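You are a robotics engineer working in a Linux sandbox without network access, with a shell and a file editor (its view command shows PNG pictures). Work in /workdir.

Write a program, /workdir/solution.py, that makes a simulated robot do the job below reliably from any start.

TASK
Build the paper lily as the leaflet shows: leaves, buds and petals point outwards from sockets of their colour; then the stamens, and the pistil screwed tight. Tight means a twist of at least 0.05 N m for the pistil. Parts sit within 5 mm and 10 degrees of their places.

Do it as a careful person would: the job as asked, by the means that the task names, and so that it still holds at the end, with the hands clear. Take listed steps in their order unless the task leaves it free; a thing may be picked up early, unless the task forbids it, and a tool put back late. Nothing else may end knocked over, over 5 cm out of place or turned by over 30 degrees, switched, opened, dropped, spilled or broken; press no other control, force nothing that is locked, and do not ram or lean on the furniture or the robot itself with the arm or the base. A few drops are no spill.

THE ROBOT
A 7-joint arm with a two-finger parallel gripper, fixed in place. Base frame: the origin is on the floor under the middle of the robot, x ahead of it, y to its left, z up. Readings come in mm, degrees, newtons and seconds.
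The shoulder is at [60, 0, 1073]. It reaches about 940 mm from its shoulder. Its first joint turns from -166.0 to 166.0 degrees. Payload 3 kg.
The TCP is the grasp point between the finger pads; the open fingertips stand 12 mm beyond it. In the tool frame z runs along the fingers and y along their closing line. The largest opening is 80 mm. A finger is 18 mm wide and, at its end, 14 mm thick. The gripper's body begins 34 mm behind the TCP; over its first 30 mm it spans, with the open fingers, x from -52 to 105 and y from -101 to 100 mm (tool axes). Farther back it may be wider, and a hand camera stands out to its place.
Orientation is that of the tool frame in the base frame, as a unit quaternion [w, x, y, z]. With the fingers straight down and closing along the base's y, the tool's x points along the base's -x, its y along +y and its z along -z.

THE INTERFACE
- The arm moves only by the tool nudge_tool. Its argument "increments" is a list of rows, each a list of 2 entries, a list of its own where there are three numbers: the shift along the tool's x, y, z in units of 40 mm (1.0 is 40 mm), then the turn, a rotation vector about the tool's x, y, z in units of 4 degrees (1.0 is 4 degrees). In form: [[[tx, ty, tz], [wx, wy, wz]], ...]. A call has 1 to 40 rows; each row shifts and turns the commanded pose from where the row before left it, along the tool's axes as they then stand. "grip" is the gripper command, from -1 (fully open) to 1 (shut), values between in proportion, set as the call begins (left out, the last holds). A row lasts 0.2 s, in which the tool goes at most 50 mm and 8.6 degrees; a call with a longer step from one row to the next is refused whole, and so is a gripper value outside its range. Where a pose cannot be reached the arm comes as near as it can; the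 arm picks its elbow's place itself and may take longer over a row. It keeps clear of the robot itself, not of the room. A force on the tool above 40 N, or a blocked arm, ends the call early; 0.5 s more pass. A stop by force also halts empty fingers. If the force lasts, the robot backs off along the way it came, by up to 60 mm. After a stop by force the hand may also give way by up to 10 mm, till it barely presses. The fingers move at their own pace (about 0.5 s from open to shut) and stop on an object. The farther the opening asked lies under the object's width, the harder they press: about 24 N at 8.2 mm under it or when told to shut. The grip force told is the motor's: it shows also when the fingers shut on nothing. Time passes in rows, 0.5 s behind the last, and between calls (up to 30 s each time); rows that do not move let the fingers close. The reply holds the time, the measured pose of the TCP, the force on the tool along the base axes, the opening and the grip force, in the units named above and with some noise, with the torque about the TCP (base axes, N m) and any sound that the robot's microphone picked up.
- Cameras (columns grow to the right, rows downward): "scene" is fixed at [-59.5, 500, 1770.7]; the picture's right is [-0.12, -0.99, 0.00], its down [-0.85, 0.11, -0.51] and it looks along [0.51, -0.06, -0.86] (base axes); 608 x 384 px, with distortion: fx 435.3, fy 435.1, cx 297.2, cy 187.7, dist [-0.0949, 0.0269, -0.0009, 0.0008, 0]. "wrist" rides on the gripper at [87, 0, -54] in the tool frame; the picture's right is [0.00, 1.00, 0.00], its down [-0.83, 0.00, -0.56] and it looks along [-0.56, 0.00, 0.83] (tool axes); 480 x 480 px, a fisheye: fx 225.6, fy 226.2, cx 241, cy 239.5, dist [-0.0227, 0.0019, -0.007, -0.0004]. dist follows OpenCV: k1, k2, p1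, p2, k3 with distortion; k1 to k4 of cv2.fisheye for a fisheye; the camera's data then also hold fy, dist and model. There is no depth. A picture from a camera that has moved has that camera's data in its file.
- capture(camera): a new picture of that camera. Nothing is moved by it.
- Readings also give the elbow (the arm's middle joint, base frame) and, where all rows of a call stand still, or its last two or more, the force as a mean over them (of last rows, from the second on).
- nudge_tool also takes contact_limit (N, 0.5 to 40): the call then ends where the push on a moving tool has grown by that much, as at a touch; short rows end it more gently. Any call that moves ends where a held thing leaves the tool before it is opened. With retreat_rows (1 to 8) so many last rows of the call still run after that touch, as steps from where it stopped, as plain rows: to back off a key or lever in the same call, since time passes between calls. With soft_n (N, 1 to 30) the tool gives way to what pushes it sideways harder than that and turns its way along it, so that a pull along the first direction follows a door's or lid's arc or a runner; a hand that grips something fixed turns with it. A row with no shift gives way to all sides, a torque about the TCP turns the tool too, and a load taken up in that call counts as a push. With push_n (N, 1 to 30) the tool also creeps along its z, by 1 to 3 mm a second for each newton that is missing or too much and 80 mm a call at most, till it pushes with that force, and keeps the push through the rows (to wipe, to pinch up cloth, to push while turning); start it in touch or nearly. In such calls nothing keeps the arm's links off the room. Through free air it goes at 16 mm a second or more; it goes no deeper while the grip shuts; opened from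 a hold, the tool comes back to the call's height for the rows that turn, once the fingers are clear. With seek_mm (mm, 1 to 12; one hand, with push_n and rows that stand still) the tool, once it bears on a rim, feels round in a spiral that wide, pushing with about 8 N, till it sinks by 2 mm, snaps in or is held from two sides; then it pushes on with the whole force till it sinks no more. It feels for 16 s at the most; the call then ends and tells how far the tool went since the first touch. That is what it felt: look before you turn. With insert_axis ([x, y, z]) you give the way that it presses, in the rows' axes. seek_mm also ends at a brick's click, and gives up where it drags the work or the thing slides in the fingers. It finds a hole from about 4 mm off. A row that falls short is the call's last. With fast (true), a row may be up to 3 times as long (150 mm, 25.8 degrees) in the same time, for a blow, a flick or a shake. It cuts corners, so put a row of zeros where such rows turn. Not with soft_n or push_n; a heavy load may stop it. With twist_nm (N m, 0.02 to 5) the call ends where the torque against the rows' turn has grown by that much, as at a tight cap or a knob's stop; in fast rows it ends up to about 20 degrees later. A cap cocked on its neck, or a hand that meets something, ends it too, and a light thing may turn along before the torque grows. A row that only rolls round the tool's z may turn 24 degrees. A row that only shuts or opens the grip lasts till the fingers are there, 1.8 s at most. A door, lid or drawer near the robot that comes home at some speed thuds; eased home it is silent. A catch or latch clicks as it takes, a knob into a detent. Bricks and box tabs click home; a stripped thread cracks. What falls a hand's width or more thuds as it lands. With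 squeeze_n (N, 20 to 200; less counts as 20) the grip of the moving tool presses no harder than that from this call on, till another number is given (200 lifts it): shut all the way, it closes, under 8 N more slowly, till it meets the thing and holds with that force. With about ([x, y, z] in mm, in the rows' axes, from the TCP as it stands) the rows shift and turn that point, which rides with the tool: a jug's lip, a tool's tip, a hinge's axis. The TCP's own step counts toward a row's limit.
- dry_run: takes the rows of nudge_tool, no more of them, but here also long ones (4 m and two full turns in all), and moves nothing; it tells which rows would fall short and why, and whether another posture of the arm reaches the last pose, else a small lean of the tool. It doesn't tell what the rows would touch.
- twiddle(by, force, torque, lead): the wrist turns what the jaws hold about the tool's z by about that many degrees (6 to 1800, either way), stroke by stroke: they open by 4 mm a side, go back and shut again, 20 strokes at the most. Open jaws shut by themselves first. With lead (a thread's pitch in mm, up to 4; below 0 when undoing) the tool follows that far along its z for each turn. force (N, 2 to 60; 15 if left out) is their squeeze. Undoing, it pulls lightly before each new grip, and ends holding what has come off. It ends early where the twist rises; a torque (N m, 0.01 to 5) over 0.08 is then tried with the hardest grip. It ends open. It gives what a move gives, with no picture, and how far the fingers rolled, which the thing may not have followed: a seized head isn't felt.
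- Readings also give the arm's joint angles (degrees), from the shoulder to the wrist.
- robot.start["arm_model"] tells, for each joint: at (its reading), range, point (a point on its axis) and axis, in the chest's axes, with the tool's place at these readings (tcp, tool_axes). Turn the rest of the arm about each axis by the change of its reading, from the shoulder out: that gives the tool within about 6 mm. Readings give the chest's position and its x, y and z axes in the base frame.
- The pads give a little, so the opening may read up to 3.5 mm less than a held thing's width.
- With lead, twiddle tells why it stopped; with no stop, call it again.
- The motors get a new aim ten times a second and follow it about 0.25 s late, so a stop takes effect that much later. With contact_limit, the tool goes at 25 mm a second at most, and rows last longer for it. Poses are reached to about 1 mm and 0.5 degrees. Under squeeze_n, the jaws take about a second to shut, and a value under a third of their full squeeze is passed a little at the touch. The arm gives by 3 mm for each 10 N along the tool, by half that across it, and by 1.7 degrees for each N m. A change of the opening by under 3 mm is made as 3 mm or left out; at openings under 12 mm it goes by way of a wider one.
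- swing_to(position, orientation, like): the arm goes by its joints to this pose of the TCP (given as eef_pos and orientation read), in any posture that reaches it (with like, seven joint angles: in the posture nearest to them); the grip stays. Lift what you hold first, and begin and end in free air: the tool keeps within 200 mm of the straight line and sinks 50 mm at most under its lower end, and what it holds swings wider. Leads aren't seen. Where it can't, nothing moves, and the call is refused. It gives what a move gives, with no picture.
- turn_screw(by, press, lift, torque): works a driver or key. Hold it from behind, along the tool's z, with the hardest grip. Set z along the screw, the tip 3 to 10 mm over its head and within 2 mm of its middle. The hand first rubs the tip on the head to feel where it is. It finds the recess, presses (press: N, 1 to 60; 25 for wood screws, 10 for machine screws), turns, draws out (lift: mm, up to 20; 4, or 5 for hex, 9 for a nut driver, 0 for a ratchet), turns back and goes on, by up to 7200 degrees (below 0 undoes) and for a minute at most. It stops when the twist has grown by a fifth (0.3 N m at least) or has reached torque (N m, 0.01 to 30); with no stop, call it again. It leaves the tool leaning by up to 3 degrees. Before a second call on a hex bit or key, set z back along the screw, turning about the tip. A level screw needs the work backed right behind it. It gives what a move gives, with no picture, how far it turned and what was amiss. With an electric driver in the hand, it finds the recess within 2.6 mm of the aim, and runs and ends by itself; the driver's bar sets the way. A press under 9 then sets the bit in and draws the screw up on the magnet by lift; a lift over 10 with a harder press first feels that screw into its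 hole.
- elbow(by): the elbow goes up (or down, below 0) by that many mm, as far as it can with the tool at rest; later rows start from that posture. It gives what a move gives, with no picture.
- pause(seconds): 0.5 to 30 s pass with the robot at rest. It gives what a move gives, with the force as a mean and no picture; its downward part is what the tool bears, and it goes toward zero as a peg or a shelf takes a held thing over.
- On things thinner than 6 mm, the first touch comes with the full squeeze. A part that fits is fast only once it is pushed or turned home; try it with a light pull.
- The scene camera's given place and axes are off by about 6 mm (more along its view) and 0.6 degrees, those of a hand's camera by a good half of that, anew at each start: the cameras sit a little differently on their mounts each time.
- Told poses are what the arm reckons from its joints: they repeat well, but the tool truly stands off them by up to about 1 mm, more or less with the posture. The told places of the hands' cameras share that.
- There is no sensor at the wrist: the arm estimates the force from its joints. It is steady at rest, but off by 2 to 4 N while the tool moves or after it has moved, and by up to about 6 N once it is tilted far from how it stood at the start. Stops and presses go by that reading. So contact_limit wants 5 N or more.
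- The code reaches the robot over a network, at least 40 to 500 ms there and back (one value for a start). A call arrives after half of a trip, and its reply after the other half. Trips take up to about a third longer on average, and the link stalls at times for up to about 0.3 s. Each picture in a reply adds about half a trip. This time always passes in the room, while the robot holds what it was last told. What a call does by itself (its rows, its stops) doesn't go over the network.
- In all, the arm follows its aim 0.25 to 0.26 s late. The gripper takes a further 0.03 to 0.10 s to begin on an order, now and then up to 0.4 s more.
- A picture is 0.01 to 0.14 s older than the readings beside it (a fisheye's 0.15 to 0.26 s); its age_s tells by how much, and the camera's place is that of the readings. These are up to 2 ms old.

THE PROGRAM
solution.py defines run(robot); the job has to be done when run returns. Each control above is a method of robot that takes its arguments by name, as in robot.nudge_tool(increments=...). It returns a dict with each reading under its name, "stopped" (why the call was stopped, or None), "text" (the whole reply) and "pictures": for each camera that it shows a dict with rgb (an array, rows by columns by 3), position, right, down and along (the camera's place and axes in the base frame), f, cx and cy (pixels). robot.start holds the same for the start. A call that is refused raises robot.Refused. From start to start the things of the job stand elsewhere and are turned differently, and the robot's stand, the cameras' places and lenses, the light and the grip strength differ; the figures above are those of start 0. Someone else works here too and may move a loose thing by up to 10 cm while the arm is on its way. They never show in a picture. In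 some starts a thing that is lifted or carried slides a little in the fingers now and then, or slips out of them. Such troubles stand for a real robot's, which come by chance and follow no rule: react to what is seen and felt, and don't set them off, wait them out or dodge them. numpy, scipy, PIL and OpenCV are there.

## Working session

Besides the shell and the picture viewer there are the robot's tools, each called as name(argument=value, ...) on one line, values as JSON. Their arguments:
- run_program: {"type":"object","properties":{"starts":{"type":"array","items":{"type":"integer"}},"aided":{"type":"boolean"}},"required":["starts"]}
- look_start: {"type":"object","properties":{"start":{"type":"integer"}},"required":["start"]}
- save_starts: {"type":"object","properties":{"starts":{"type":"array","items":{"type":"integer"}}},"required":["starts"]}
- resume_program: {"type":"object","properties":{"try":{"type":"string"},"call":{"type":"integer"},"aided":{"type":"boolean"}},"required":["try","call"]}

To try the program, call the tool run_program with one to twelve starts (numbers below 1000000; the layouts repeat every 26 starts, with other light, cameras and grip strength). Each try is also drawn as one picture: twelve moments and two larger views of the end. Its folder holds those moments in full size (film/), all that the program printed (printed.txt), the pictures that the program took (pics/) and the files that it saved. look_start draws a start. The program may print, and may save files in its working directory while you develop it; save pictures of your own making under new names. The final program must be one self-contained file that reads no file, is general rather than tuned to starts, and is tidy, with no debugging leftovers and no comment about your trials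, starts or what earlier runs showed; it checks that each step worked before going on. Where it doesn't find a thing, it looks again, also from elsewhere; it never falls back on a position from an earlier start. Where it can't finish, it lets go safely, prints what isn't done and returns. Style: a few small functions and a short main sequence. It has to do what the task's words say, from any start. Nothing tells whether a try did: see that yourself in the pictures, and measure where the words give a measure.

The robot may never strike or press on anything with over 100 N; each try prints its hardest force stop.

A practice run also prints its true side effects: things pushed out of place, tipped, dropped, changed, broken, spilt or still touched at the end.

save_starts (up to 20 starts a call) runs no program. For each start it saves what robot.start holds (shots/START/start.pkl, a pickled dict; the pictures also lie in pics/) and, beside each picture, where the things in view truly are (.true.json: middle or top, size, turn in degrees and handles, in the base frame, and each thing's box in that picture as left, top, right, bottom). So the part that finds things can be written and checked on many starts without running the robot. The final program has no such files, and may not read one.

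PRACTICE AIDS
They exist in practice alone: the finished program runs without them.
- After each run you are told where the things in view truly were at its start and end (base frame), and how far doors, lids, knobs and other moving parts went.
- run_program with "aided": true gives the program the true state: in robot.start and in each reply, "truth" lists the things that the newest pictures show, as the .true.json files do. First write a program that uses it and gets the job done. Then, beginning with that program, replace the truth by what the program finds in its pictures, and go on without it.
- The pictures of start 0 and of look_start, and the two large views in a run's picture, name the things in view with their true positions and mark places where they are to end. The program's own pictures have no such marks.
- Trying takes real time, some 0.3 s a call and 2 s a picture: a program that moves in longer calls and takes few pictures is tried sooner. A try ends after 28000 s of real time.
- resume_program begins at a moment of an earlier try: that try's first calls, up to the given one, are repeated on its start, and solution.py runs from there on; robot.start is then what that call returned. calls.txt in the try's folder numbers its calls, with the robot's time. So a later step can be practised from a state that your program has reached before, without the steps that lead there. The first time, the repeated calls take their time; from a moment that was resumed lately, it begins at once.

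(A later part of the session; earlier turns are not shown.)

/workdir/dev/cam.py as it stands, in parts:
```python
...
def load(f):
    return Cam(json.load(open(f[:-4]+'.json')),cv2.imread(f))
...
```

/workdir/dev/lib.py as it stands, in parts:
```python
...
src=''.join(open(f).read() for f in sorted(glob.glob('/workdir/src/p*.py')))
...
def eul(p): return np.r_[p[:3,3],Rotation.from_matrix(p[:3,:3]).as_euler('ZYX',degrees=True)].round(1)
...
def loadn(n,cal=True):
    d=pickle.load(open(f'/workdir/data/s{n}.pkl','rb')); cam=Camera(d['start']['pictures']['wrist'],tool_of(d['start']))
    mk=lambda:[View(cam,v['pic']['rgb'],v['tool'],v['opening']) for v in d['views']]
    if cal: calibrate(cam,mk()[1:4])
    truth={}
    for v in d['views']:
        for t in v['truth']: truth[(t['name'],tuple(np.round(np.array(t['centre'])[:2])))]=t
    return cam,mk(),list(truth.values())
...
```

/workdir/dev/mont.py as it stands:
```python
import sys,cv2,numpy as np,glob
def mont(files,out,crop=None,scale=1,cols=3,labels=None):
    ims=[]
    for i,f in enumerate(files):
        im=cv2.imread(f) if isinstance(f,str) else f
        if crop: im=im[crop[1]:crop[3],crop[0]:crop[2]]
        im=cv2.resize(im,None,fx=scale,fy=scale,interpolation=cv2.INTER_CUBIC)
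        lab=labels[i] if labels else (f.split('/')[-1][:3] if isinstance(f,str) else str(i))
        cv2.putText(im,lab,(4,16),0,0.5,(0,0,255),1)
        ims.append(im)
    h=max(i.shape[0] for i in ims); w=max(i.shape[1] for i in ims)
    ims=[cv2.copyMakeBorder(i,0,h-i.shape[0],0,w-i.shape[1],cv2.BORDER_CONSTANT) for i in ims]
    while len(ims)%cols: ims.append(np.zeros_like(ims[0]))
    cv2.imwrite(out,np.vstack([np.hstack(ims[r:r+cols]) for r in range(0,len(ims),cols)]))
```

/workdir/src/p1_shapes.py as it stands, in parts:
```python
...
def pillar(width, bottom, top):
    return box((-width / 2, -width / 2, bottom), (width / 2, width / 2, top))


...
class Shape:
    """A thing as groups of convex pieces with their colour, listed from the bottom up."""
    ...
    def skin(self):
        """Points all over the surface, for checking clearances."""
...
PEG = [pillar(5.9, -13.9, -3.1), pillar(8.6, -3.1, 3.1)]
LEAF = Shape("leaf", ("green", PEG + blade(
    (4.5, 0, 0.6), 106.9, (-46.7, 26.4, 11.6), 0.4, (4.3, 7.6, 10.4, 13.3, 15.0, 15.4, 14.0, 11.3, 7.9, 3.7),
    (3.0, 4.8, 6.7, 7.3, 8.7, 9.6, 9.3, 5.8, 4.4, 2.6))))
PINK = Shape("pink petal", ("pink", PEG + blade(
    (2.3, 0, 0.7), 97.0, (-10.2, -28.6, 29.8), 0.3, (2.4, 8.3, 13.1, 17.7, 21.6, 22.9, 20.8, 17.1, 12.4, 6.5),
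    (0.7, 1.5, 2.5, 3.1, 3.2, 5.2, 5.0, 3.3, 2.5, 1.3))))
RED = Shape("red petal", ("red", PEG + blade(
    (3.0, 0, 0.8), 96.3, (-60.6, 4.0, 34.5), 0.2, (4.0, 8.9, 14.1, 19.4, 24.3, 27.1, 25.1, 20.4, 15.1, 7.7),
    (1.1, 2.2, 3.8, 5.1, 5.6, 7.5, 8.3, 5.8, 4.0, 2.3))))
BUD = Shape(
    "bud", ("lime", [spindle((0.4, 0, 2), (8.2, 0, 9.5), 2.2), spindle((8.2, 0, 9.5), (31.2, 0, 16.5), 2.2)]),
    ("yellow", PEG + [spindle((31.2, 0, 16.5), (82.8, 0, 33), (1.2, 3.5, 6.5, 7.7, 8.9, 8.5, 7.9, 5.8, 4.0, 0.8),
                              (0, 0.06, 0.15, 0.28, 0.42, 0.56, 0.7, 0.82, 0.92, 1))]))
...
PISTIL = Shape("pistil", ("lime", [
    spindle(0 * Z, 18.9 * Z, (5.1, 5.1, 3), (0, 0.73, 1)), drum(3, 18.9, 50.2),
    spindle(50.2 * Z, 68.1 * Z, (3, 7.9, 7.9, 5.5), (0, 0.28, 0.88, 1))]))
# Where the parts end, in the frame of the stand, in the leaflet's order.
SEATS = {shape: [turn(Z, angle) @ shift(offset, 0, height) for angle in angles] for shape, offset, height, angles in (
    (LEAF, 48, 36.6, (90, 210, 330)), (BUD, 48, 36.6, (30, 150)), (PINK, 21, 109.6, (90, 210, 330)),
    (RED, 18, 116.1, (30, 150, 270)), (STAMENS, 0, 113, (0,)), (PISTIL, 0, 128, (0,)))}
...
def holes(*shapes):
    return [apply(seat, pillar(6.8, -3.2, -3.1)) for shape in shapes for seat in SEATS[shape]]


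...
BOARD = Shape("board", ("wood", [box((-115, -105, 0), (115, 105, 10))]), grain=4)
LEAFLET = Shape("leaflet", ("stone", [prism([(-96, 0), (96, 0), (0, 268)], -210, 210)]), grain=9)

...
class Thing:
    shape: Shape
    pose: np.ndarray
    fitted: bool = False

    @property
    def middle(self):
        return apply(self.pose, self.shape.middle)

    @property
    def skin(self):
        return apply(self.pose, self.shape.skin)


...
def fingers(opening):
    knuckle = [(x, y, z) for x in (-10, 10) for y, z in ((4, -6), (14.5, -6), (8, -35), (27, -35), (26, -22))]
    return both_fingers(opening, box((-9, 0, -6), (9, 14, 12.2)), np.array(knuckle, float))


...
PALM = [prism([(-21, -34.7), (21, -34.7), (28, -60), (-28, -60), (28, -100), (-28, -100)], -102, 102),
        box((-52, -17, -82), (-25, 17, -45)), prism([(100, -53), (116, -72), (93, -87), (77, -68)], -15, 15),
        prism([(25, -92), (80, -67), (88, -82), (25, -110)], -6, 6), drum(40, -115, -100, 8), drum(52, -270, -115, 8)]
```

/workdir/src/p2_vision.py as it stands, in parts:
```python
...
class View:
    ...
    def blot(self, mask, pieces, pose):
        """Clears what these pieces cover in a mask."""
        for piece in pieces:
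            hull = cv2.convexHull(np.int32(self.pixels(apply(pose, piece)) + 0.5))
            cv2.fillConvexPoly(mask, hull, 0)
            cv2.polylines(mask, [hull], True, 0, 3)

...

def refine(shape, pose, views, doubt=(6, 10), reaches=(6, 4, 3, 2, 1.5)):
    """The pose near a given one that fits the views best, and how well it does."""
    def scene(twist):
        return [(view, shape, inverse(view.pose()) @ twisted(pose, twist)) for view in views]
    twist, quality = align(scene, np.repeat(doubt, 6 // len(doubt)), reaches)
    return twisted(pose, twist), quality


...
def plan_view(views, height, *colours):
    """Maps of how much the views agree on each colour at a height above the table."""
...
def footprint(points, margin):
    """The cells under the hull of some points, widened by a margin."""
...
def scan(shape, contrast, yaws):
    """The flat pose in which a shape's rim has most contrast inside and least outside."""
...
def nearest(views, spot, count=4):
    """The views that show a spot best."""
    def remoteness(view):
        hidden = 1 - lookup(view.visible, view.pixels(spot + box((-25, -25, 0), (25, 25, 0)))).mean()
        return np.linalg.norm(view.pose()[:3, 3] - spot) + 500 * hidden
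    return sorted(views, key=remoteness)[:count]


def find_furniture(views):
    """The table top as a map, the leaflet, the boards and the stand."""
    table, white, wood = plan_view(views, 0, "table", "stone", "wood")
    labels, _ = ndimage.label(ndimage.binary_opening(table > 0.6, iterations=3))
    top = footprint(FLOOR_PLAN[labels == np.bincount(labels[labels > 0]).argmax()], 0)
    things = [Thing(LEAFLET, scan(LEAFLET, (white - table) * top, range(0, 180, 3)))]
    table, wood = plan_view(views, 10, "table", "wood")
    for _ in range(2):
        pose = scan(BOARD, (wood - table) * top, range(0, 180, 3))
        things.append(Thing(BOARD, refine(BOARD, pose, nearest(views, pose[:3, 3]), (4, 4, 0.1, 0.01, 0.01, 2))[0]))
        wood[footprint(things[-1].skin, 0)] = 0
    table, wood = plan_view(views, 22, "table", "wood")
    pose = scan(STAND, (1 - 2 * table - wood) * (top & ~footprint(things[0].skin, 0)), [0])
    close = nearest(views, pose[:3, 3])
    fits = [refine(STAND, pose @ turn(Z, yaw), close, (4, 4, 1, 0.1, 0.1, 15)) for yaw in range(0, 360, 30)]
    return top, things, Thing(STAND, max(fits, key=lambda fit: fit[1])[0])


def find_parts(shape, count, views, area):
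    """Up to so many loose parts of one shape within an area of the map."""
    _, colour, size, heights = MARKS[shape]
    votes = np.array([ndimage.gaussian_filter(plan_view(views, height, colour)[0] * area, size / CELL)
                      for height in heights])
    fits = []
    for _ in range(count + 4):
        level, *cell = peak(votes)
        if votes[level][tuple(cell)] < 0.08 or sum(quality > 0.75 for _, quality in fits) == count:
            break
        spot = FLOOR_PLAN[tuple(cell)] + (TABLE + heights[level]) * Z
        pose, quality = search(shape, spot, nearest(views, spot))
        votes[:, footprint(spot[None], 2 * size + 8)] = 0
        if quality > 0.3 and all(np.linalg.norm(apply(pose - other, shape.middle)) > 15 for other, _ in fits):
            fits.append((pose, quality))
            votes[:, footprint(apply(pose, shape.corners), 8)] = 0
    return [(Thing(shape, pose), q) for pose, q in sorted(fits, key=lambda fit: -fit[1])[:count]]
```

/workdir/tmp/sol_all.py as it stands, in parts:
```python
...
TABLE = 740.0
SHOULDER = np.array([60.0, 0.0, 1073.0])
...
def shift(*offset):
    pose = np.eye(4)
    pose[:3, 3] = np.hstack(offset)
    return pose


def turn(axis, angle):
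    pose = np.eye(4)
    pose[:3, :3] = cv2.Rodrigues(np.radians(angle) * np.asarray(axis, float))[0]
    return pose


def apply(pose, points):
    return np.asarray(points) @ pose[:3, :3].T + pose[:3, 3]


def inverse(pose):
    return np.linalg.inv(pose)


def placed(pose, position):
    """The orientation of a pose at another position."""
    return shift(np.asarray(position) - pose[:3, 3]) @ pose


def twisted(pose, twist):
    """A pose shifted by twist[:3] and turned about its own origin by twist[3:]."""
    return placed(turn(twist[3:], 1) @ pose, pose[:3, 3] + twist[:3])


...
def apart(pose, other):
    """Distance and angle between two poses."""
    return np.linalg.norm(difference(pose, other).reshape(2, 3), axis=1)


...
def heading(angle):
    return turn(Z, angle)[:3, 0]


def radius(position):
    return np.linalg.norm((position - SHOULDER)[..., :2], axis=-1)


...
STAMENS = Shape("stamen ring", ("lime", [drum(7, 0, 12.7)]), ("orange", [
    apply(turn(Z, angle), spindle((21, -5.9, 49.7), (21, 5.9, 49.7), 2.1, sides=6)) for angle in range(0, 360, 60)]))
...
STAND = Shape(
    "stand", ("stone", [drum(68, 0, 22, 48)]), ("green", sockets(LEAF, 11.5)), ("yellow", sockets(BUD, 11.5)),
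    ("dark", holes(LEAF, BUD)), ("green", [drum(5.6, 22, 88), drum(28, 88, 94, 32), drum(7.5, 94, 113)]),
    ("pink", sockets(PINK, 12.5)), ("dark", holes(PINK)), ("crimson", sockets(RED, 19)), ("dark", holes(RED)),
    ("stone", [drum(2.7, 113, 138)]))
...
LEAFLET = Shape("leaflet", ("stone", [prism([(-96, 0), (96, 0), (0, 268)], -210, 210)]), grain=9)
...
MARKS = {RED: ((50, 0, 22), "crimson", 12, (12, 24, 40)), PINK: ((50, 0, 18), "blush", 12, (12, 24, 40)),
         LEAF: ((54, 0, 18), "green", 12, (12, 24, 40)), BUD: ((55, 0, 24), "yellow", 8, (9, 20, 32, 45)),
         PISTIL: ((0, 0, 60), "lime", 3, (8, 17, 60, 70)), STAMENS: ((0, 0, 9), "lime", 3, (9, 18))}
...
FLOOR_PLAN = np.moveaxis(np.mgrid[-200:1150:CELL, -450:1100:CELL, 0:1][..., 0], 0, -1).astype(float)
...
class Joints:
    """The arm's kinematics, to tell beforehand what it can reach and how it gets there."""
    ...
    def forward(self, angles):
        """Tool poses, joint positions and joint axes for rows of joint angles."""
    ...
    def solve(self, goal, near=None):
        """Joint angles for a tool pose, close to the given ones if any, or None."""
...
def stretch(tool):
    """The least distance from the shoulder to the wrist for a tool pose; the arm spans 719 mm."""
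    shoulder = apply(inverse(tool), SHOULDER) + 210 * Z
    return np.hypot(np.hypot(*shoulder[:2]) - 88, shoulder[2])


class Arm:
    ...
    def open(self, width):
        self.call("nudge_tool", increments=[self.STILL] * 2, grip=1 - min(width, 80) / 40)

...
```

```bash
cd /workdir && cat > tmp/t.py <<'E'
from lib import *
import lib
n=9; cam,V,T=loadn(n); V=V[:10]; F,th,st,top=pickle.load(open(f'data/f{n}.pkl','rb')); SH={s.name:s for s in MARKS}
area=footprint(FLOOR_PLAN[top],30)&~footprint(apply(th[0],LEAFLET.corners),5)&~footprint(apply(st,STAND.corners),0)
for nm,p,q in F: [v.blot(v.unexplained,SH[nm].pieces,p) for v in V]
[v.blot(v.unexplained,STAND.pieces,st) for v in V]
s0=lib.search
def s1(sh,sp,vs):
    r=s0(sh,sp,vs); print(sp,eul(r[0]),r[1]); return r
lib.search=s1; find_parts(STAMENS,1,V,area)
E
./py tmp/t.py
```

```text
[856. 754. 758.] [ 844.6  753.1  759.  -168.6  -24.5   32.2] 0.1823328796245629
[904. 690. 749.] [ 909.2  685.1  739.7 -174.1    1.7   49.8] 0.2161557814415276
[708. 914. 749.] [ 703.8  909.1  745.9 -140.6  -36.     1.6] 0.24577630480221901
[848. 766. 758.] [841.8 755.4 758.7 176.2 -30.1  20.9] 0.15833300918611762
[700. 898. 758.] [701.7 897.3 760.3 -97.2  -9.5 -22.2] 0.2158188752615871
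```

```bash
cd /workdir && ./py - <<'E'
s=open('src/p1_shapes.py').read()
s=s.replace('''LEAFLET = ''','''HOLDER = Shape("holder", ("wood", [pillar(11.3, -14.1, -3.1)]), ("dark", [pillar(6.8, -3.2, -3.1)]))
LEAFLET = ''')
s=s.replace('''    pose: np.ndarray
    fitted: bool = False
''','''    pose: np.ndarray
''')
open('src/p1_shapes.py','w').write(s)
s=open('src/p2_vision.py').read()
a=s.index('def find_furniture')
s=s[:a]+'''def find_furniture(views):
    """The table top as a map, the leaflet and the boards."""
    table, white = plan_view(views, 0, "table", "stone")
    labels, _ = ndimage.label(ndimage.binary_opening(table > 0.6, iterations=3))
    top = footprint(FLOOR_PLAN[labels == np.bincount(labels[labels > 0]).argmax()], 0)
    leaflet, boards = Thing(LEAFLET, scan(LEAFLET, (white - table) * top, range(0, 180, 3))), []
    table, wood = plan_view(views, 10, "table", "wood")
    for _ in range(2):
        pose = scan(BOARD, (wood - table) * top, range(0, 180, 3))
        boards.append(Thing(BOARD, refine(BOARD, pose, nearest(views, pose[:3, 3]), (4, 4, 0.1, 0.01, 0.01, 2))[0]))
        wood[footprint(boards[-1].skin, 0)] = 0
    return top, leaflet, boards


def find_stand(views, area):
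    table, wood = plan_view(views, 22, "table", "wood")
    pose = scan(STAND, (1 - 2 * table - wood) * area, [0])
    close = nearest(views, pose[:3, 3])
    fits = [refine(STAND, pose @ turn(Z, yaw), close, (4, 4, 1, 0.1, 0.1, 15)) for yaw in range(0, 360, 30)]
    return max(fits, key=lambda fit: fit[1])


def find_holders(views, board):
    """The empty wooden sockets on a board, by their dark holes."""
    dark = plan_view(views, 20, "dark")[0]
    contrast = (dark - ndimage.median_filter(dark, 7)) * footprint(board.skin, -14)
    peaks = (contrast == ndimage.maximum_filter(contrast, 7)) & (contrast > 0.08)
    fits = [refine(HOLDER, placed(board.pose, spot + (TABLE + 24.1) * Z), nearest(views, spot + TABLE * Z),
                   (3, 3, 0.5, 0.01, 0.01, 0.01), (3, 2, 1.5)) for spot in FLOOR_PLAN[peaks]]
    return [(Thing(HOLDER, pose), quality, c) for (pose, quality), c in zip(fits, contrast[peaks])]


'''+s[s.index('def find_parts'):]
s=s.replace('''    return [(Thing(shape, pose), q) for pose, q in sorted(fits, key=lambda fit: -fit[1])[:count]]
''','''    parts = [Thing(shape, pose) for pose, _ in sorted(fits, key=lambda fit: -fit[1])[:count]]
    for view, part in product(views, parts):
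        view.blot(view.unexplained, shape.pieces, part.pose)
    return parts
''')
open('src/p2_vision.py','w').write(s)
E
cat > dev/tfind.py <<'E'
from lib import *
for n in [int(a) for a in sys.argv[1:]]:
    cam,V,T=loadn(n); V=V[:10]
    top,lf,bs=find_furniture(V); area=footprint(FLOOR_PLAN[top],30)&~footprint(lf.skin,5)
    for v in V: v.blot(v.visible,[LEAFLET.skin],lf.pose)
    st,q=find_stand(V,top&area); area&=~footprint(apply(st,STAND.corners),0)
    for v in V: v.blot(v.unexplained,STAND.pieces,st)
    P=[p for sh in MARKS for p in find_parts(sh,len(SEATS[sh]),V,area)]
    H=[find_holders(V,b) for b in bs]
    print(n,len(P),round(q,2),*[' '.join(f'({x:.0f},{y:.0f} {q:.1f} {c:.2f})' for h,q,c in hs for x,y,_ in [apply(inverse(b.pose),h.pose[:3,3])])+' |' for hs,b in zip(H,bs)],flush=True)
    pickle.dump(([(p.shape.name,p.pose) for p in P],lf.pose,[b.pose for b in bs],st,top,[(h.pose,q) for hs in H for h,q,c in hs]),open(f'data/f{n}.pkl','wb'))
E
(./py dev/tfind.py 0 1 2 3 4 5 6 & ./py dev/tfind.py 7 8 9 10 11 12; wait) 2>&1 | sort -n
```

```text
0 13 0.64 (74,81 0.4 0.48) (75,-65 0.3 0.33) (-76,80 0.4 0.49) (-25,11 0.1 0.09) (-12,-26 0.1 0.09) (-0,-65 0.4 0.44) (-75,-66 0.4 0.45) | (83,40 0.1 0.13) (-35,80 0.4 0.48) (75,-49 0.2 0.17) (84,-62 0.2 0.18) (-90,79 0.4 0.61) (-0,-65 0.3 0.49) (34,-98 0.3 0.13) (-77,-52 0.2 0.23) (-62,-68 0.2 0.21) |
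1 13 0.62 (75,81 0.3 0.54) (93,-4 0.1 0.28) (71,6 0.2 0.23) (-1,81 0.3 0.46) (74,-65 0.3 0.46) (-75,80 0.3 0.56) (0,-65 0.3 0.41) (-75,-65 0.3 0.49) | (89,39 0.2 0.16) (-34,81 0.3 0.47) (75,-64 0.3 0.46) (-89,81 0.3 0.45) (18,-83 0.1 0.12) (-9,-69 0.2 0.10) (-24,-94 0.1 0.09) (-63,-60 0.1 0.09) (-102,-96 0.2 0.08) |
2 13 0.67 (74,81 0.3 0.55) (-1,81 0.4 0.45) (74,-65 0.3 0.47) (-76,80 0.4 0.65) (-2,-65 0.4 0.39) (-77,-65 0.4 0.55) | (107,96 0.2 0.11) (86,40 0.1 0.13) (-35,81 0.4 0.40) (75,-64 0.3 0.46) (-90,80 0.4 0.51) (0,-64 0.4 0.60) (-78,-54 0.2 0.18) (-68,-75 0.3 0.22) (-90,-98 0.2 0.10) |
3 13 0.68 (90,42 0.1 0.18) (25,38 0.1 0.09) (-36,80 0.4 0.39) (74,-64 0.3 0.46) (-91,80 0.4 0.45) (-0,-65 0.3 0.50) (-101,39 0.3 0.08) (-76,-65 0.3 0.33) | (107,95 0.3 0.11) (75,79 0.5 0.53) (-1,79 0.5 0.52) (-37,59 0.1 0.10) (74,-66 0.4 0.45) (-75,70 0.2 0.31) (-1,-66 0.4 0.46) (-75,-65 0.4 0.50) |
4 13 0.61 (75,81 0.3 0.31) (-1,81 0.4 0.35) (74,-65 0.3 0.27) (-76,81 0.3 0.50) (-1,-65 0.3 0.36) (-76,-64 0.3 0.37) | (88,42 0.1 0.13) (-35,79 0.4 0.49) (76,-66 0.3 0.43) (-90,79 0.3 0.52) (0,-66 0.3 0.40) (-86,-11 0.2 0.09) (-62,-43 0.2 0.34) (-101,-86 0.2 0.18) |
5 13 0.63 (75,81 0.3 0.33) (-0,81 0.3 0.47) (74,-65 0.3 0.38) (-76,80 0.3 0.52) (-1,-65 0.3 0.41) (-77,-65 0.3 0.36) | (88,41 0.1 0.13) (-35,81 0.3 0.37) (75,-64 0.3 0.45) (96,-88 0.1 0.10) (-90,80 0.3 0.38) (1,-64 0.3 0.40) (-64,-9 0.1 0.09) (-75,-64 0.3 0.39) |
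6 13 0.67 (74,80 0.4 0.70) (-11,99 0.2 0.33) (-1,81 0.3 0.45) (74,-65 0.4 0.44) (-76,80 0.4 0.69) (-1,-65 0.4 0.53) (-76,-65 0.4 0.50) | (105,84 0.3 0.14) (85,39 0.1 0.15) (44,45 0.1 0.08) (-35,80 0.4 0.40) (75,-64 0.3 0.40) (-90,80 0.5 0.56) (0,-65 0.3 0.46) (-108,-28 0.3 0.12) (-86,-54 0.1 0.10) (-62,-76 0.2 0.14) (-53,-90 0.1 0.12) (-90,-82 0.2 0.09) |
7 13 0.7 (75,81 0.4 0.46) (0,80 0.4 0.58) (-24,98 0.3 0.08) (-75,80 0.4 0.72) (75,-65 0.3 0.52) (0,-65 0.4 0.63) (-75,-65 0.4 0.60) | (94,45 0.1 0.15) (25,42 0.2 0.14) (-35,80 0.4 0.57) (75,-64 0.3 0.53) (-90,80 0.4 0.50) (-103,51 0.2 0.09) (9,-57 0.1 0.12) (26,-93 0.2 0.13) (-12,-58 0.1 0.11) (-33,-89 0.1 0.11) (-75,-64 0.3 0.42) |
8 13 0.6 (82,39 0.1 0.11) (-35,80 0.2 0.29) (75,-65 0.3 0.31) (-90,79 0.3 0.31) (-0,-65 0.3 0.35) (-76,-65 0.3 0.32) | (75,81 0.3 0.42) (1,81 0.4 0.51) (75,-65 0.3 0.41) (-75,81 0.3 0.37) (1,-64 0.3 0.46) (-107,57 0.2 0.09) (-75,-65 0.3 0.45) |
9 13 0.6 (84,39 0.1 0.13) (-35,79 0.3 0.29) (74,-65 0.3 0.34) (-89,79 0.4 0.44) (27,-88 0.2 0.21) (-1,-64 0.3 0.28) (-16,-88 0.2 0.11) (-75,-65 0.3 0.35) | (75,80 0.3 0.38) (0,80 0.3 0.38) (-76,79 0.2 0.19) (74,-65 0.3 0.26) (-59,55 0.1 0.21) (15,-81 0.2 0.17) (-13,-76 0.1 0.10) (-74,-66 0.3 0.40) |
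10 13 0.68 (75,81 0.4 0.54) (25,59 0.2 0.14) (-23,58 0.2 0.20) (75,-64 0.4 0.57) (-76,81 0.4 0.70) (-0,-64 0.3 0.59) (-76,-65 0.3 0.64) | (92,43 0.1 0.14) (98,-60 0.2 0.15) (107,-83 0.2 0.09) (62,-62 0.2 0.10) (-91,79 0.3 0.62) (54,-83 0.1 0.13) (0,-65 0.3 0.53) (-75,-66 0.4 0.59) |
11 13 0.66 (83,38 0.1 0.13) (24,55 0.1 0.11) (-35,79 0.3 0.36) (4,36 0.1 0.14) (31,-12 0.1 0.15) (75,-65 0.3 0.49) (13,-14 0.2 0.17) (-90,79 0.3 0.43) (-13,-7 0.1 0.11) (24,-39 0.2 0.11) (-2,-27 0.1 0.11) (0,-65 0.3 0.34) (-75,-65 0.3 0.38) | (75,80 0.4 0.54) (93,55 0.2 0.09) (-1,81 0.4 0.49) (74,-65 0.3 0.45) (-76,80 0.4 0.52) (-1,-65 0.3 0.47) (-76,-65 0.3 0.38) |
12 13 0.67 (83,40 0.2 0.26) (-35,79 0.4 0.44) (75,-64 0.4 0.62) (-90,79 0.5 0.38) (-0,-65 0.4 0.58) (-100,26 0.3 0.11) (-76,-65 0.4 0.58) | (74,80 0.4 0.44) (93,13 0.1 0.14) (-1,80 0.5 0.64) (108,-49 0.3 0.15) (75,-65 0.4 0.43) (-76,80 0.5 0.86) (-62,15 0.2 0.51) (-0,-65 0.4 0.72) (-79,4 0.2 0.53) (-75,-65 0.4 0.54) |
```

```bash
cd /workdir && ./py - <<'E'
s=open('src/p2_vision.py').read()
s=s.replace("(contrast > 0.08)","(contrast > 0.22)").replace("    return [(Thing(HOLDER, pose), quality, c) for (pose, quality), c in zip(fits, contrast[peaks])]","    return [Thing(HOLDER, pose) for pose, quality in fits if quality > 0.24]")
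s=s.replace('''def refine(shape, pose, views, doubt=(6, 10), reaches=(6, 4, 3, 2, 1.5)):''','''def refine(shape, pose, views, doubt=(6, 10), reaches=(6, 4, 3, 2, 1.5), frame=np.eye(4)):''').replace("inverse(view.pose()) @ twisted(pose, twist))","inverse(view.pose()) @ frame @ twisted(pose, twist))")
open('src/p2_vision.py','w').write(s)
s=open('src/p1_shapes.py').read()
s=s.replace('''SEATS = {shape: [turn(Z, angle) @ shift(offset, 0, height) for angle in angles] for shape, offset, height, angles in (''','''SEATS = {shape: [turn(Z, angle) @ shift(offset, 0, height) for angle in angles] for shape, offset, height, angles in (''')
s=s.replace("268)], -210, 210)]), grain=9)","268)], -210, 210)]), grain=7)")
open('src/p1_shapes.py','w').write(s)
E
cat > src/p4_plan.py <<'E'


# ---------------------------------------------------------------- grips

@dataclass(eq=False)
class Grip:
    """The tool's pose in a part's frame, the width between the pads, and how poor a choice it is."""
    tool: np.ndarray
    width: float
    cost: float


def collar_grips(shape):
    """Pinches of the collar with a corner of the pads, which leave the blade untouched."""
    sheet = shape.skin[(shape.skin[:, 0] > 2) & (abs(shape.skin[:, :2]).max(1) > 4.4)]
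    rolls = [(0, 10.4)] + [(side * roll, 9.2) for roll in (8, 14, 18, 22, 40, 60, 75, 90, 110) for side in (1, -1)]
    for (roll, depth), lean, side in product([(0, 9.2), (180, 9.2)] + rolls, range(-48, 49, 6), (0, 180)):
        axes = turn(X, roll) @ turn(Y, lean) @ turn(Z, side) @ turn(X, 180)
        pinched = np.vstack(PEG if 50 < abs(roll) < 130 else PEG[1:]) @ axes[:3, :3]
        middle, width = (pinched.max(0) + pinched.min(0)) / 2, np.ptp(pinched[:, 1])
        outward = 1 if side == 0 else -1
        x, y, z = (sheet @ axes[:3, :3] - middle * Y).T
        offset = max(0, 10.4 - np.min(outward * x[(abs(y) > width / 2 - 0.5) & (z + depth < 13.4)], initial=99))
        if offset < 8.6:
            cost = abs(roll) / 10 + 2 * (depth - 9.2) + max(0, offset - 7) + abs(lean) / 40
            yield Grip(axes @ shift(-outward * offset, middle[1], -depth), width, cost)


@lru_cache
def grips(shape):
    down = turn(X, 180)
    if shape is BUD:
        head = shift(52.5, 0, 23.3) @ turn(Y, -17.7)
        found = [Grip(head @ turn(X, spin) @ turn(Y, lean) @ turn(Z, side) @ down @ shift(0, 0, -depth), 17.6,
                      abs(lean) / 20 + depth / 2)
                 for spin, (lean, depth), side in product(
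                     range(0, 360, 10), ((0, 6), (-15, 7.5), (15, 7.5), (-30, 9), (30, 9), (-45, 10.5), (45, 10.5)), (0, 180))]
    elif shape in (STAMENS, PISTIL):
        height, depth, width = (49.7, 8, 46) if shape is STAMENS else (60.6, 6, 15.8)
        found = [Grip(shift(0, 0, height) @ turn(Z, yaw) @ turn(Y, lean) @ down @ shift(0, 0, -depth), width, abs(lean) / 10)
                 for yaw, lean in product(range(30, 390, 60), range(-90, 91, 10))]
    else:
        found = collar_grips(shape)
    return sorted(found, key=lambda grip: grip.cost)


# ---------------------------------------------------------------- room for the hand

@lru_cache
def hand(opening):
    """The hand's blocks as (corners, bounding planes, distance to keep)."""
    blocks = [(corners, 1.0) for corners in fingers(opening)] + [(corners, 3.5) for corners in PALM]
    return [(corners, np.unique(ConvexHull(corners).equations.round(5), axis=0), keep) for corners, keep in blocks]


def slack(tool, opening, cloud, enough=15.0):
    """How much more room than it needs the hand has to the table and to a cloud of points."""
    blocks = hand(round(opening, 1))
    least = min([enough] + [(corners @ tool[2, :3]).min() + tool[2, 3] - TABLE - keep for corners, _, keep in blocks])
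    if least < -1.5:
        return least
    x, y, z = local = tool[:3, :3].T @ (cloud - tool[:3, 3]).T
    for corners, planes, keep in blocks:
        low, high = corners.min(0) - least - keep, corners.max(0) + least + keep
        near = local[:, (z > low[2]) & (z < high[2]) & (x > low[0]) & (x < high[0]) & (y > low[1]) & (y < high[1])]
        if near.size:
            least = min(least, (planes[:, :3] @ near + planes[:, 3:]).max(0).min() - keep)
    return least


def thinned(cloud, grain):
    return cloud[np.unique(np.floor(cloud / grain) @ (1, 1e3, 1e6), return_index=True)[1]]


def forearm_clear(joints, angles, cloud):
    elbow, wrist, flange = joints.forward(angles[None])[1][0, [3, 5, 6]]
    spine = np.vstack([np.linspace(elbow, wrist, 8), flange])
    high = cloud[cloud[:, 2] > spine[:, 2].min() - 75]
    return spine[:, 2].min() > TABLE + 85 and np.linalg.norm(high[:, None] - spine, axis=2).min(initial=99) > 75


class Site:
    """A pose of a part, and what it costs to take it from there or to put it there with each grip."""
    ROOM, RELEASE = 14, 5  # how much wider than the part the fingers open to take it and to let it go

    def __init__(self, shape, pose, cloud, joints, base=None):
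        self.shape, self.pose, self.joints, self.base = shape, pose, joints, base
        distance = np.linalg.norm(cloud - apply(pose, grips(shape)[0].tool[:3, 3]), axis=1)
        self.far = thinned(cloud[distance < 500], 12)
        self.others = np.vstack([cloud[distance < 50], thinned(cloud[(distance >= 50) & (distance < 300)], 4)])
        self.all = np.vstack([self.others, apply(pose, shape.skin)])
        self.take, self.put, self.reachable = map(lru_cache(None), (self.take, self.put, self.reachable))

    def strain(self, grip):
        return max(0, stretch(self.pose @ grip.tool) - 690) / 10

    def reachable(self, grip):
        angles = self.joints.solve(self.pose @ grip.tool)
        return angles is not None and forearm_clear(self.joints, angles, self.far)

    def take(self, grip):
        tool = self.pose @ grip.tool
        if tool[2, 2] > -0.5 or self.strain(grip) > 2.5:
            return np.inf
        room = slack(tool, grip.width + self.ROOM, self.all, 3)
        if room < 0 or slack(tool, grip.width, self.others, 0) < -0.5 or any(
                slack(tool @ shift(0, 0, -back), grip.width + self.ROOM, self.all, 0) < 0 for back in (12, 30)):
            return np.inf
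        return (3 - room) / 2 + self.strain(grip) + 2 * (1 + tool[2, 2])

    def gap(self, grip):
        """How far above its place the part has to be let go, for the hand to fit."""
        most = 1.5 if self.shape in (STAMENS, PISTIL) else 6.5 if self.base else 20
        lowest = -0.8 if self.base else 0

        def fits(height, back=0):
            tool = shift(0, 0, height) @ self.pose @ grip.tool @ shift(0, 0, -back)
            return slack(tool, grip.width + self.RELEASE, self.others, lowest) >= lowest
        if not (fits(most) and fits(most, 15) and fits(most, 35) and fits(most + 12) and fits(most + 35)):
            return np.inf
        low, high = -0.5, most
        while high - low > 0.3:
            low, high = (low, (low + high) / 2) if fits((low + high) / 2) else ((low + high) / 2, high)
        return max(high, 0)

    def put(self, grip):
        tool = self.pose @ grip.tool
        covers_peg = self.base and self.shape in (LEAF, PINK, RED) and abs(grip.tool[1, 1]) < 0.7
        if tool[2, 2] > 0.35 or self.strain(grip) > 2 or covers_peg or (self.base and grip.tool[2, 2] > 0.35):
            return np.inf
        gap = self.gap(grip)
        return gap / 4 + 1.5 * max(0, gap - 5) * bool(self.base) + self.strain(grip)


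@dataclass
class Move:
    cost: float
    grip: Grip
    target: Site


def best_move(source, targets, barred=()):
    """The best way to bring a part from one site to any of some others, or None."""
    moves = [Move(grip.cost + source.take(grip) + target.put(grip), grip, target)
             for grip in grips(source.shape) if source.take(grip) < np.inf and grip not in barred for target in targets]
    for move in sorted(moves, key=lambda move: move.cost)[:60]:
        if move.cost < np.inf and source.reachable(move.grip) and move.target.reachable(move.grip):
            return move
    return None
E
cat > dev/tplan.py <<'E'
from lib import *
SH={s.name:s for s in MARKS}
J=Joints(pickle.load(open('shots/0/start.pkl','rb')))
def desc(g,sh):
    if sh is BUD: e=Rotation.from_matrix((turn(Y,17.7)@g.tool@turn(X,180))[:3,:3]).as_euler('XYZ',degrees=True)
    else: e=Rotation.from_matrix((g.tool@turn(X,180))[:3,:3]).as_euler('XYZ',degrees=True)
    return f'r{e[0]:.0f} l{e[1]:.0f} {"in" if abs(e[2])>90 else "out"}'
if __name__=='__main__':
  for n in [int(a) for a in sys.argv[1:]]:
    t0=time.time(); P,lf,bs,st,top,H=pickle.load(open(f'data/f{n}.pkl','rb'))
    parts=[Thing(SH[a],p) for a,p in P]; fix=[Thing(LEAFLET,lf),Thing(STAND,st)]+[Thing(BOARD,b) for b in bs]+[Thing(HOLDER,h) for h,q in H if q>.27]
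    txt=''
    for sh in SEATS:
        seats=[st@s for s in SEATS[sh]]; txt+=f' |{sh.name[:3]}'
        for p in [p for p in parts if p.shape is sh]:
            cloud=np.vstack([t.skin for t in fix+parts if t is not p]); src=Site(sh,p.pose,cloud,J)
            tg=[Site(sh,s@turn(Z,a),cloud,J,fix[1]) for s in seats for a in (range(0,360,60) if sh in(STAMENS,PISTIL) else [0])]
            m=best_move(src,tg)
            if m: txt+=f' [{desc(m.grip,sh)} g{m.target.gap(m.grip):.1f}]'; k=int(np.argmin([apart(s,m.target.pose)[0] for s in seats]))
            else: k=0; txt+=' T' if any(src.take(g)<np.inf and src.reachable(g) for g in grips(sh)) else ' D'
            p.pose=seats.pop(k)@(turn(Y,4) if sh in(LEAF,PINK,RED,BUD) else np.eye(4))
    print(n,round(time.time()-t0),txt,flush=True)
E
./py -c "
from lib import *
for s in SEATS: t=time.time(); print(s.name,len(grips(s)),len(s.skin),round(time.time()-t,1),end='; ')"; (./py dev/tplan.py 0 1 2 3 4 5 6 & ./py dev/tplan.py 7 8 9 10 11 12; wait) 2>&1 | sort -n
```

```text
leaf 636 1828 0.1; bud 504 1708 0.0; pink petal 604 1882 0.1; red petal 548 2232 0.1; stamen ring 114 984 0.0; pistil 114 1095 0.0; 0 6  |lea T T T |bud D T |pin [r0 l18 in g5.4] T [r0 l18 in g5.4] |red [r-0 l0 out g0.8] [r-8 l0 out g3.4] D |sta [r-5 l9 out g0.0] |pis [r-0 l0 out g0.0]
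1 7  |lea T T D |bud D T |pin [r0 l18 in g5.4] [r0 l0 in g5.4] T |red [r-0 l0 out g0.8] [r-0 l0 out g0.8] T |sta [r-0 l0 out g0.0] |pis [r-0 l0 out g0.0]
2 6  |lea T T T |bud T D |pin [r-0 l18 out g5.4] [r0 l18 in g5.4] [r0 l0 in g5.4] |red [r-0 l0 out g0.8] D T |sta [r-0 l0 out g0.0] |pis [r-0 l0 out g0.0]
3 5  |lea T T T |bud T T |pin [r-0 l18 out g5.4] [r0 l18 in g5.4] T |red T T T |sta D |pis [r-0 l0 out g0.0]
4 6  |lea [r0 l24 in g0.0] T T |bud D [r-60 l30 out g2.8] |pin [r-0 l18 out g5.4] [r-0 l6 out g6.3] T |red [r0 l6 in g0.6] D D |sta [r-0 l-0 out g0.0] |pis [r-0 l0 out g0.0]
5 5  |lea T T T |bud D D |pin [r-0 l18 out g5.4] [r0 l18 in g5.4] T |red T D T |sta [r-0 l0 out g0.0] |pis [r-0 l0 out g0.0]
6 7  |lea T [r0 l24 in g0.0] T |bud T D |pin T [r0 l18 in g5.4] [r0 l18 in g5.4] |red [r0 l0 in g0.8] T T |sta [r-0 l0 out g0.0] |pis [r-0 l0 out g0.0]
7 5  |lea T T T |bud T T |pin [r0 l18 in g5.4] T T |red [r-0 l-18 out g4.8] D D |sta [r-0 l0 out g0.0] |pis [r-0 l0 out g0.0]
8 4  |lea D [r-40 l18 in g5.8] D |bud T T |pin T [r-0 l18 out g5.4] [r0 l18 in g5.4] |red T T T |sta [r-0 l0 out g0.0] |pis [r-0 l0 out g0.0]
9 5  |lea T T T |bud T T |pin D [r0 l18 in g5.4] T |red [r0 l6 in g0.6] D T |sta [r-0 l0 out g0.0] |pis [r-0 l-0 out g0.0]
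10 6  |lea T T T |bud T [r10 l15 out g0.0] |pin [r0 l18 in g5.4] [r0 l18 in g5.4] D |red [r-14 l6 out g5.4] D T |sta [r-0 l0 out g0.0] |pis [r-0 l0 out g0.0]
11 6  |lea T T T |bud T D |pin [r0 l18 in g5.4] [r0 l18 in g5.4] [r0 l12 in g5.8] |red T T T |sta [r-0 l0 out g0.0] |pis [r-0 l0 out g0.0]
12 6  |lea T T T |bud D [r-20 l15 out g0.0] |pin [r0 l18 in g5.4] [r0 l12 in g5.8] T |red D T T |sta [r-0 l0 out g0.0] |pis [r-0 l0 out g0.0]
```

```bash
cd /workdir && cat > tmp/t.py <<'E'
from tplan import *
st=shift(480,0,740); stand=Thing(STAND,st)
def show(sh,f,rolls):
    for side in('in','out'):
        for r in rolls:
            o=[(int(desc(g,sh).split()[1][1:]),f(g),g.tool) for g in grips(sh) if desc(g,sh).split()[2]==side and int(desc(g,sh).split()[0][1:])==r and f(g)<np.inf]
            if o: print('  ',side,'roll',r,' '.join(f'{l}:{v:.1f}' for l,v,_ in sorted(o,key=lambda a:a[:2])))
def on(sh,pitch,roll):
    p=ypr([500,300,0],0,pitch,roll); return shift(0,0,740-apply(p,sh.corners)[:,2].min())@p
far=np.array([[500,300,700.]])
print('leaf put'); s=Site(LEAF,st@SEATS[LEAF][0],stand.skin,J,stand); show(LEAF,lambda g:s.gap(g),(0,14))
print('leaf take'); s=Site(LEAF,on(LEAF,17,0),far,J); show(LEAF,s.take,(0,))
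for g in grips(LEAF):
    if desc(g,LEAF) in('r0 l24 in','r-0 l24 in'): t=s.pose@g.tool; print(g.tool[:3,3],slack(t,22.6,s.all),[round((apply(t,c)[:,2].min()-740-k),1) for c,_,k in hand(22.6)],[round((E[:,:3]@apply(inverse(t),s.all).T+E[:,3:]).max(0).min()-k,1) for c,E,k in hand(22.6)])
cl=np.vstack([stand.skin]+[apply(st@x@turn(Y,4),PINK.skin) for x in SEATS[PINK]])
print('red put'); s=Site(RED,st@SEATS[RED][0],cl,J,stand); show(RED,lambda g:s.gap(g),(0,8,14,18,22))
print('red take'); s=Site(RED,on(RED,19,-44),far,J); show(RED,s.take,(0,8,14,18,22,40))
E
./py tmp/t.py
```

```text
leaf put
   in roll 0 18:2.6 18:3.7 24:0.0 24:0.0 30:0.0 30:0.0
   in roll 14 12:5.4 18:0.0 24:0.0 30:0.0 36:0.0
   out roll 0 24:5.0 24:6.3 30:0.0 30:0.0
   out roll 14 30:0.0 36:0.0
leaf take
   in roll 0 -48:0.3 -48:0.3 -42:0.2 -42:0.2 -36:0.1 -36:0.1 -30:0.1 -30:0.1 -24:0.0 -24:0.0 -18:0.0 -18:0.0 -12:0.0 -12:0.0 -6:0.0 -6:0.0 0:0.1 0:0.1 6:0.2 6:0.2 12:0.3 12:0.3 18:0.4 18:0.4 24:0.9 24:1.3
   out roll 0 -48:0.3 -48:0.3 -42:0.2 -42:0.2 -36:0.1 -36:0.1 -30:0.1 -30:0.1 -24:0.0 -24:0.0 -18:0.0 -18:0.0 -12:0.0 -12:0.0 -6:0.0 -6:0.0 0:0.1 0:0.1 6:0.2 6:0.2 12:0.3 12:0.3 18:0.4 18:0.4
[-3.3  -0.   11.54] 1.359013365188403 [np.float64(10.9), np.float64(10.9), np.float64(24.0), np.float64(24.0), np.float64(36.0), np.float64(23.4), np.float64(125.4), np.float64(109.4), np.float64(72.9), np.float64(76.4)] [np.float64(3.8), np.float64(3.6), np.float64(5.4), np.float64(5.2), np.float64(11.6), np.float64(1.4), np.float64(92.8), np.float64(77.7), np.float64(45.6), np.float64(59.9)]
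[-2.81 -0.   12.64] 2.247928940343023 [np.float64(11.8), np.float64(11.8), np.float64(24.9), np.float64(24.9), np.float64(36.9), np.float64(24.3), np.float64(126.3), np.float64(110.3), np.float64(73.8), np.float64(77.3)] [np.float64(3.8), np.float64(3.6), np.float64(5.2), np.float64(5.1), np.float64(12.2), np.float64(2.2), np.float64(93.8), np.float64(78.6), np.float64(46.4), np.float64(61.1)]
red put
   in roll 0 -24:4.5 -24:5.8 -18:3.4 -18:4.8 -12:1.9 -12:3.0 -6:0.6 -6:1.7 0:0.0 0:0.8 6:0.0 6:0.6 12:0.0 12:0.4 18:0.0 18:0.0 24:0.0 24:0.0
   in roll 8 -12:5.2 -6:3.9 0:3.4 6:3.4 12:3.2 18:2.1
   in roll 14 -6:6.1 0:5.6 6:5.2 12:5.4 18:4.3
   in roll 18 18:6.5
   out roll 0 -30:6.1 -24:4.5 -24:5.8 -18:3.4 -18:4.8 -12:1.9 -12:3.0 -6:0.6 -6:1.7 0:0.0 0:0.8 6:0.0 6:0.6 12:0.0 12:0.4 18:0.0 18:0.0 24:0.0 24:0.0
   out roll 8 -12:5.2 -6:3.9 0:3.4 6:3.4 12:3.2 18:2.1
   out roll 14 -6:6.1 0:5.6 6:5.2 12:5.4 18:4.3
   out roll 18 18:6.5
red take
   in roll 40 -42:1.6 -36:1.1 -30:0.7 -24:0.7 -18:0.5 -12:0.3 -6:0.3 0:0.4 6:1.2
   out roll 40 -42:1.6 -36:1.1 -30:0.7 -24:0.7 -18:0.5 -12:0.3 -6:0.3 0:0.4 6:0.5 12:0.6
```

```bash
cd /workdir && cat > tmp/t.py <<'E'
from tplan import *
print(J.low,J.high)
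far=np.array([[0,0,0.]])
def G(sh,d): return [g for g in grips(sh) if desc(g,sh).replace('r-0','r0')==d][0]
def ok(tool):
    q=J.solve(tool)
    return '.' if q is None else ('#' if forearm_clear(J,q,far) else 'f')
for name,sh,d,z,pitch in (('leaf seat in24',LEAF,'r0 l24 in',776.6,0),('leaf seat in18',LEAF,'r0 l18 in',778,0),('leaf seat out30',LEAF,'r0 l30 out',776.6,0),('leaf table in24',LEAF,'r0 l24 in',755,17),('pink seat in18',PINK,'r0 l18 in',855,0)):
    g=G(sh,d); print(name,'(blade direction from outward, -180..165 step 15)')
    for r in (450,520,590,660,730,790): print('  ',r,''.join(ok(ypr(SHOULDER*[1,1,0]+r*heading(40)+z*Z,40+a,pitch,0)@g.tool) for a in range(-180,180,15)))
E
./py tmp/t.py
```

```text
[-159.  -94. -159.   36. -159.  -28. -204.] [159.  94. 159. 169. 159. 174. 114.]
leaf seat in24 (blade direction from outward, -180..165 step 15)
   450 ########################
   520 ########################
   590 ########################
   660 ########################
   730 ##########.....#########
   790 #######...........######
leaf seat in18 (blade direction from outward, -180..165 step 15)
   450 ########################
   520 ########################
   590 ########################
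   660 ########################
   730 ########################
   790 #######...........######
leaf seat out30 (blade direction from outward, -180..165 step 15)
   450 ########################
   520 ########################
   590 ########################
   660 ###############..#######
   730 #########........#######
   790 #######...........######
leaf table in24 (blade direction from outward, -180..165 step 15)
   450 .#######################
   520 .#######################
   590 ########################
   660 ##########.....#########
   730 ########.........#######
   790 ######.............#####
pink seat in18 (blade direction from outward, -180..165 step 15)
   450 ########################
   520 ########################
   590 ########################
   660 ########################
   730 ########################
   790 ###.###...........######
```

```bash
cd /workdir && cat > tmp/t.py <<'E'
from tplan import *
for n in (3,11):
    P,lf,bs,st,top,H=pickle.load(open(f'data/f{n}.pkl','rb'))
    parts=[Thing(SH[a],p) for a,p in P]; fix=[Thing(LEAFLET,lf),Thing(STAND,st)]+[Thing(BOARD,b) for b in bs]
    for p in [p for p in parts if p.shape is LEAF]:
        cloud=np.vstack([t.skin for t in fix+parts if t is not p]); src=Site(LEAF,p.pose,cloud,J); tg=[Site(LEAF,st@s,cloud,J,fix[1]) for s in SEATS[LEAF]]
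        print(eul(p.pose),apply(p.pose,LEAF.corners)[:,2].min().round(1),radius(p.pose[:3,3]).round())
        for g in grips(LEAF):
            if desc(g,LEAF).replace('r-0','r0') in('r0 l18 in','r0 l24 in') and g.cost<2: print('   ',desc(g,LEAF),round(src.take(g),1),round(slack(p.pose@g.tool,g.width+14,src.all),1),src.reachable(g),[(round(t.put(g),1),t.reachable(g)) for t in tg])
E
./py tmp/t.py | sed 's/np.float64//g; s/np.True_/T/g; s/np.False_/F/g'
```

```text
[113.  535.  754.6 -61.8  17.   -0.3] 739.5 538.0
    r0 l18 in 0.4 3.6 True [(0.9, F), (0.9, F), (0.9, F)]
    r0 l24 in 1.3 1.4 True [(0.0, F), (0.0, F), (0.0, F)]
[259.  343.9 754.5  62.2  11.6  -0.4] 740.3 397.0
    r0 l18 in 0.3 3.6 True [(0.9, F), (0.9, F), (0.9, F)]
    r0 l24 in 1.2 1.4 True [(0.0, F), (0.0, F), (0.0, F)]
[618.  561.4 752.6 116.   17.6   1.1] 736.4 792.0
    r0 l18 in inf 3.3 False [(0.9, F), (0.9, F), (0.9, F)]
    r0 l24 in inf 1.4 False [(0.0, F), (0.0, F), (0.0, F)]
[460.2 551.7 752.9 121.9  17.1   0.2] 737.6 682.0
    r0 l18 in 0.4 3.6 True [(1.0, F), (0.9, F), (0.9, F)]
    r0 l24 in 1.3 1.4 True [(0.0, F), (0.0, F), (0.0, F)]
[289.8 359.7 752.8 -77.9  16.8  -1.1] 738.2 427.0
    r0 l18 in 0.4 3.6 True [(1.0, F), (0.9, F), (0.9, F)]
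    r0 l24 in 1.3 1.4 True [(0.0, F), (0.0, F), (0.0, F)]
[ 67.8 572.3 752.1   5.7  12.2   0.6] 737.9 572.0
    r0 l18 in 0.3 3.6 True [(1.0, F), (0.9, F), (0.9, F)]
    r0 l24 in 1.2 1.4 True [(0.0, F), (0.0, F), (0.0, F)]
```

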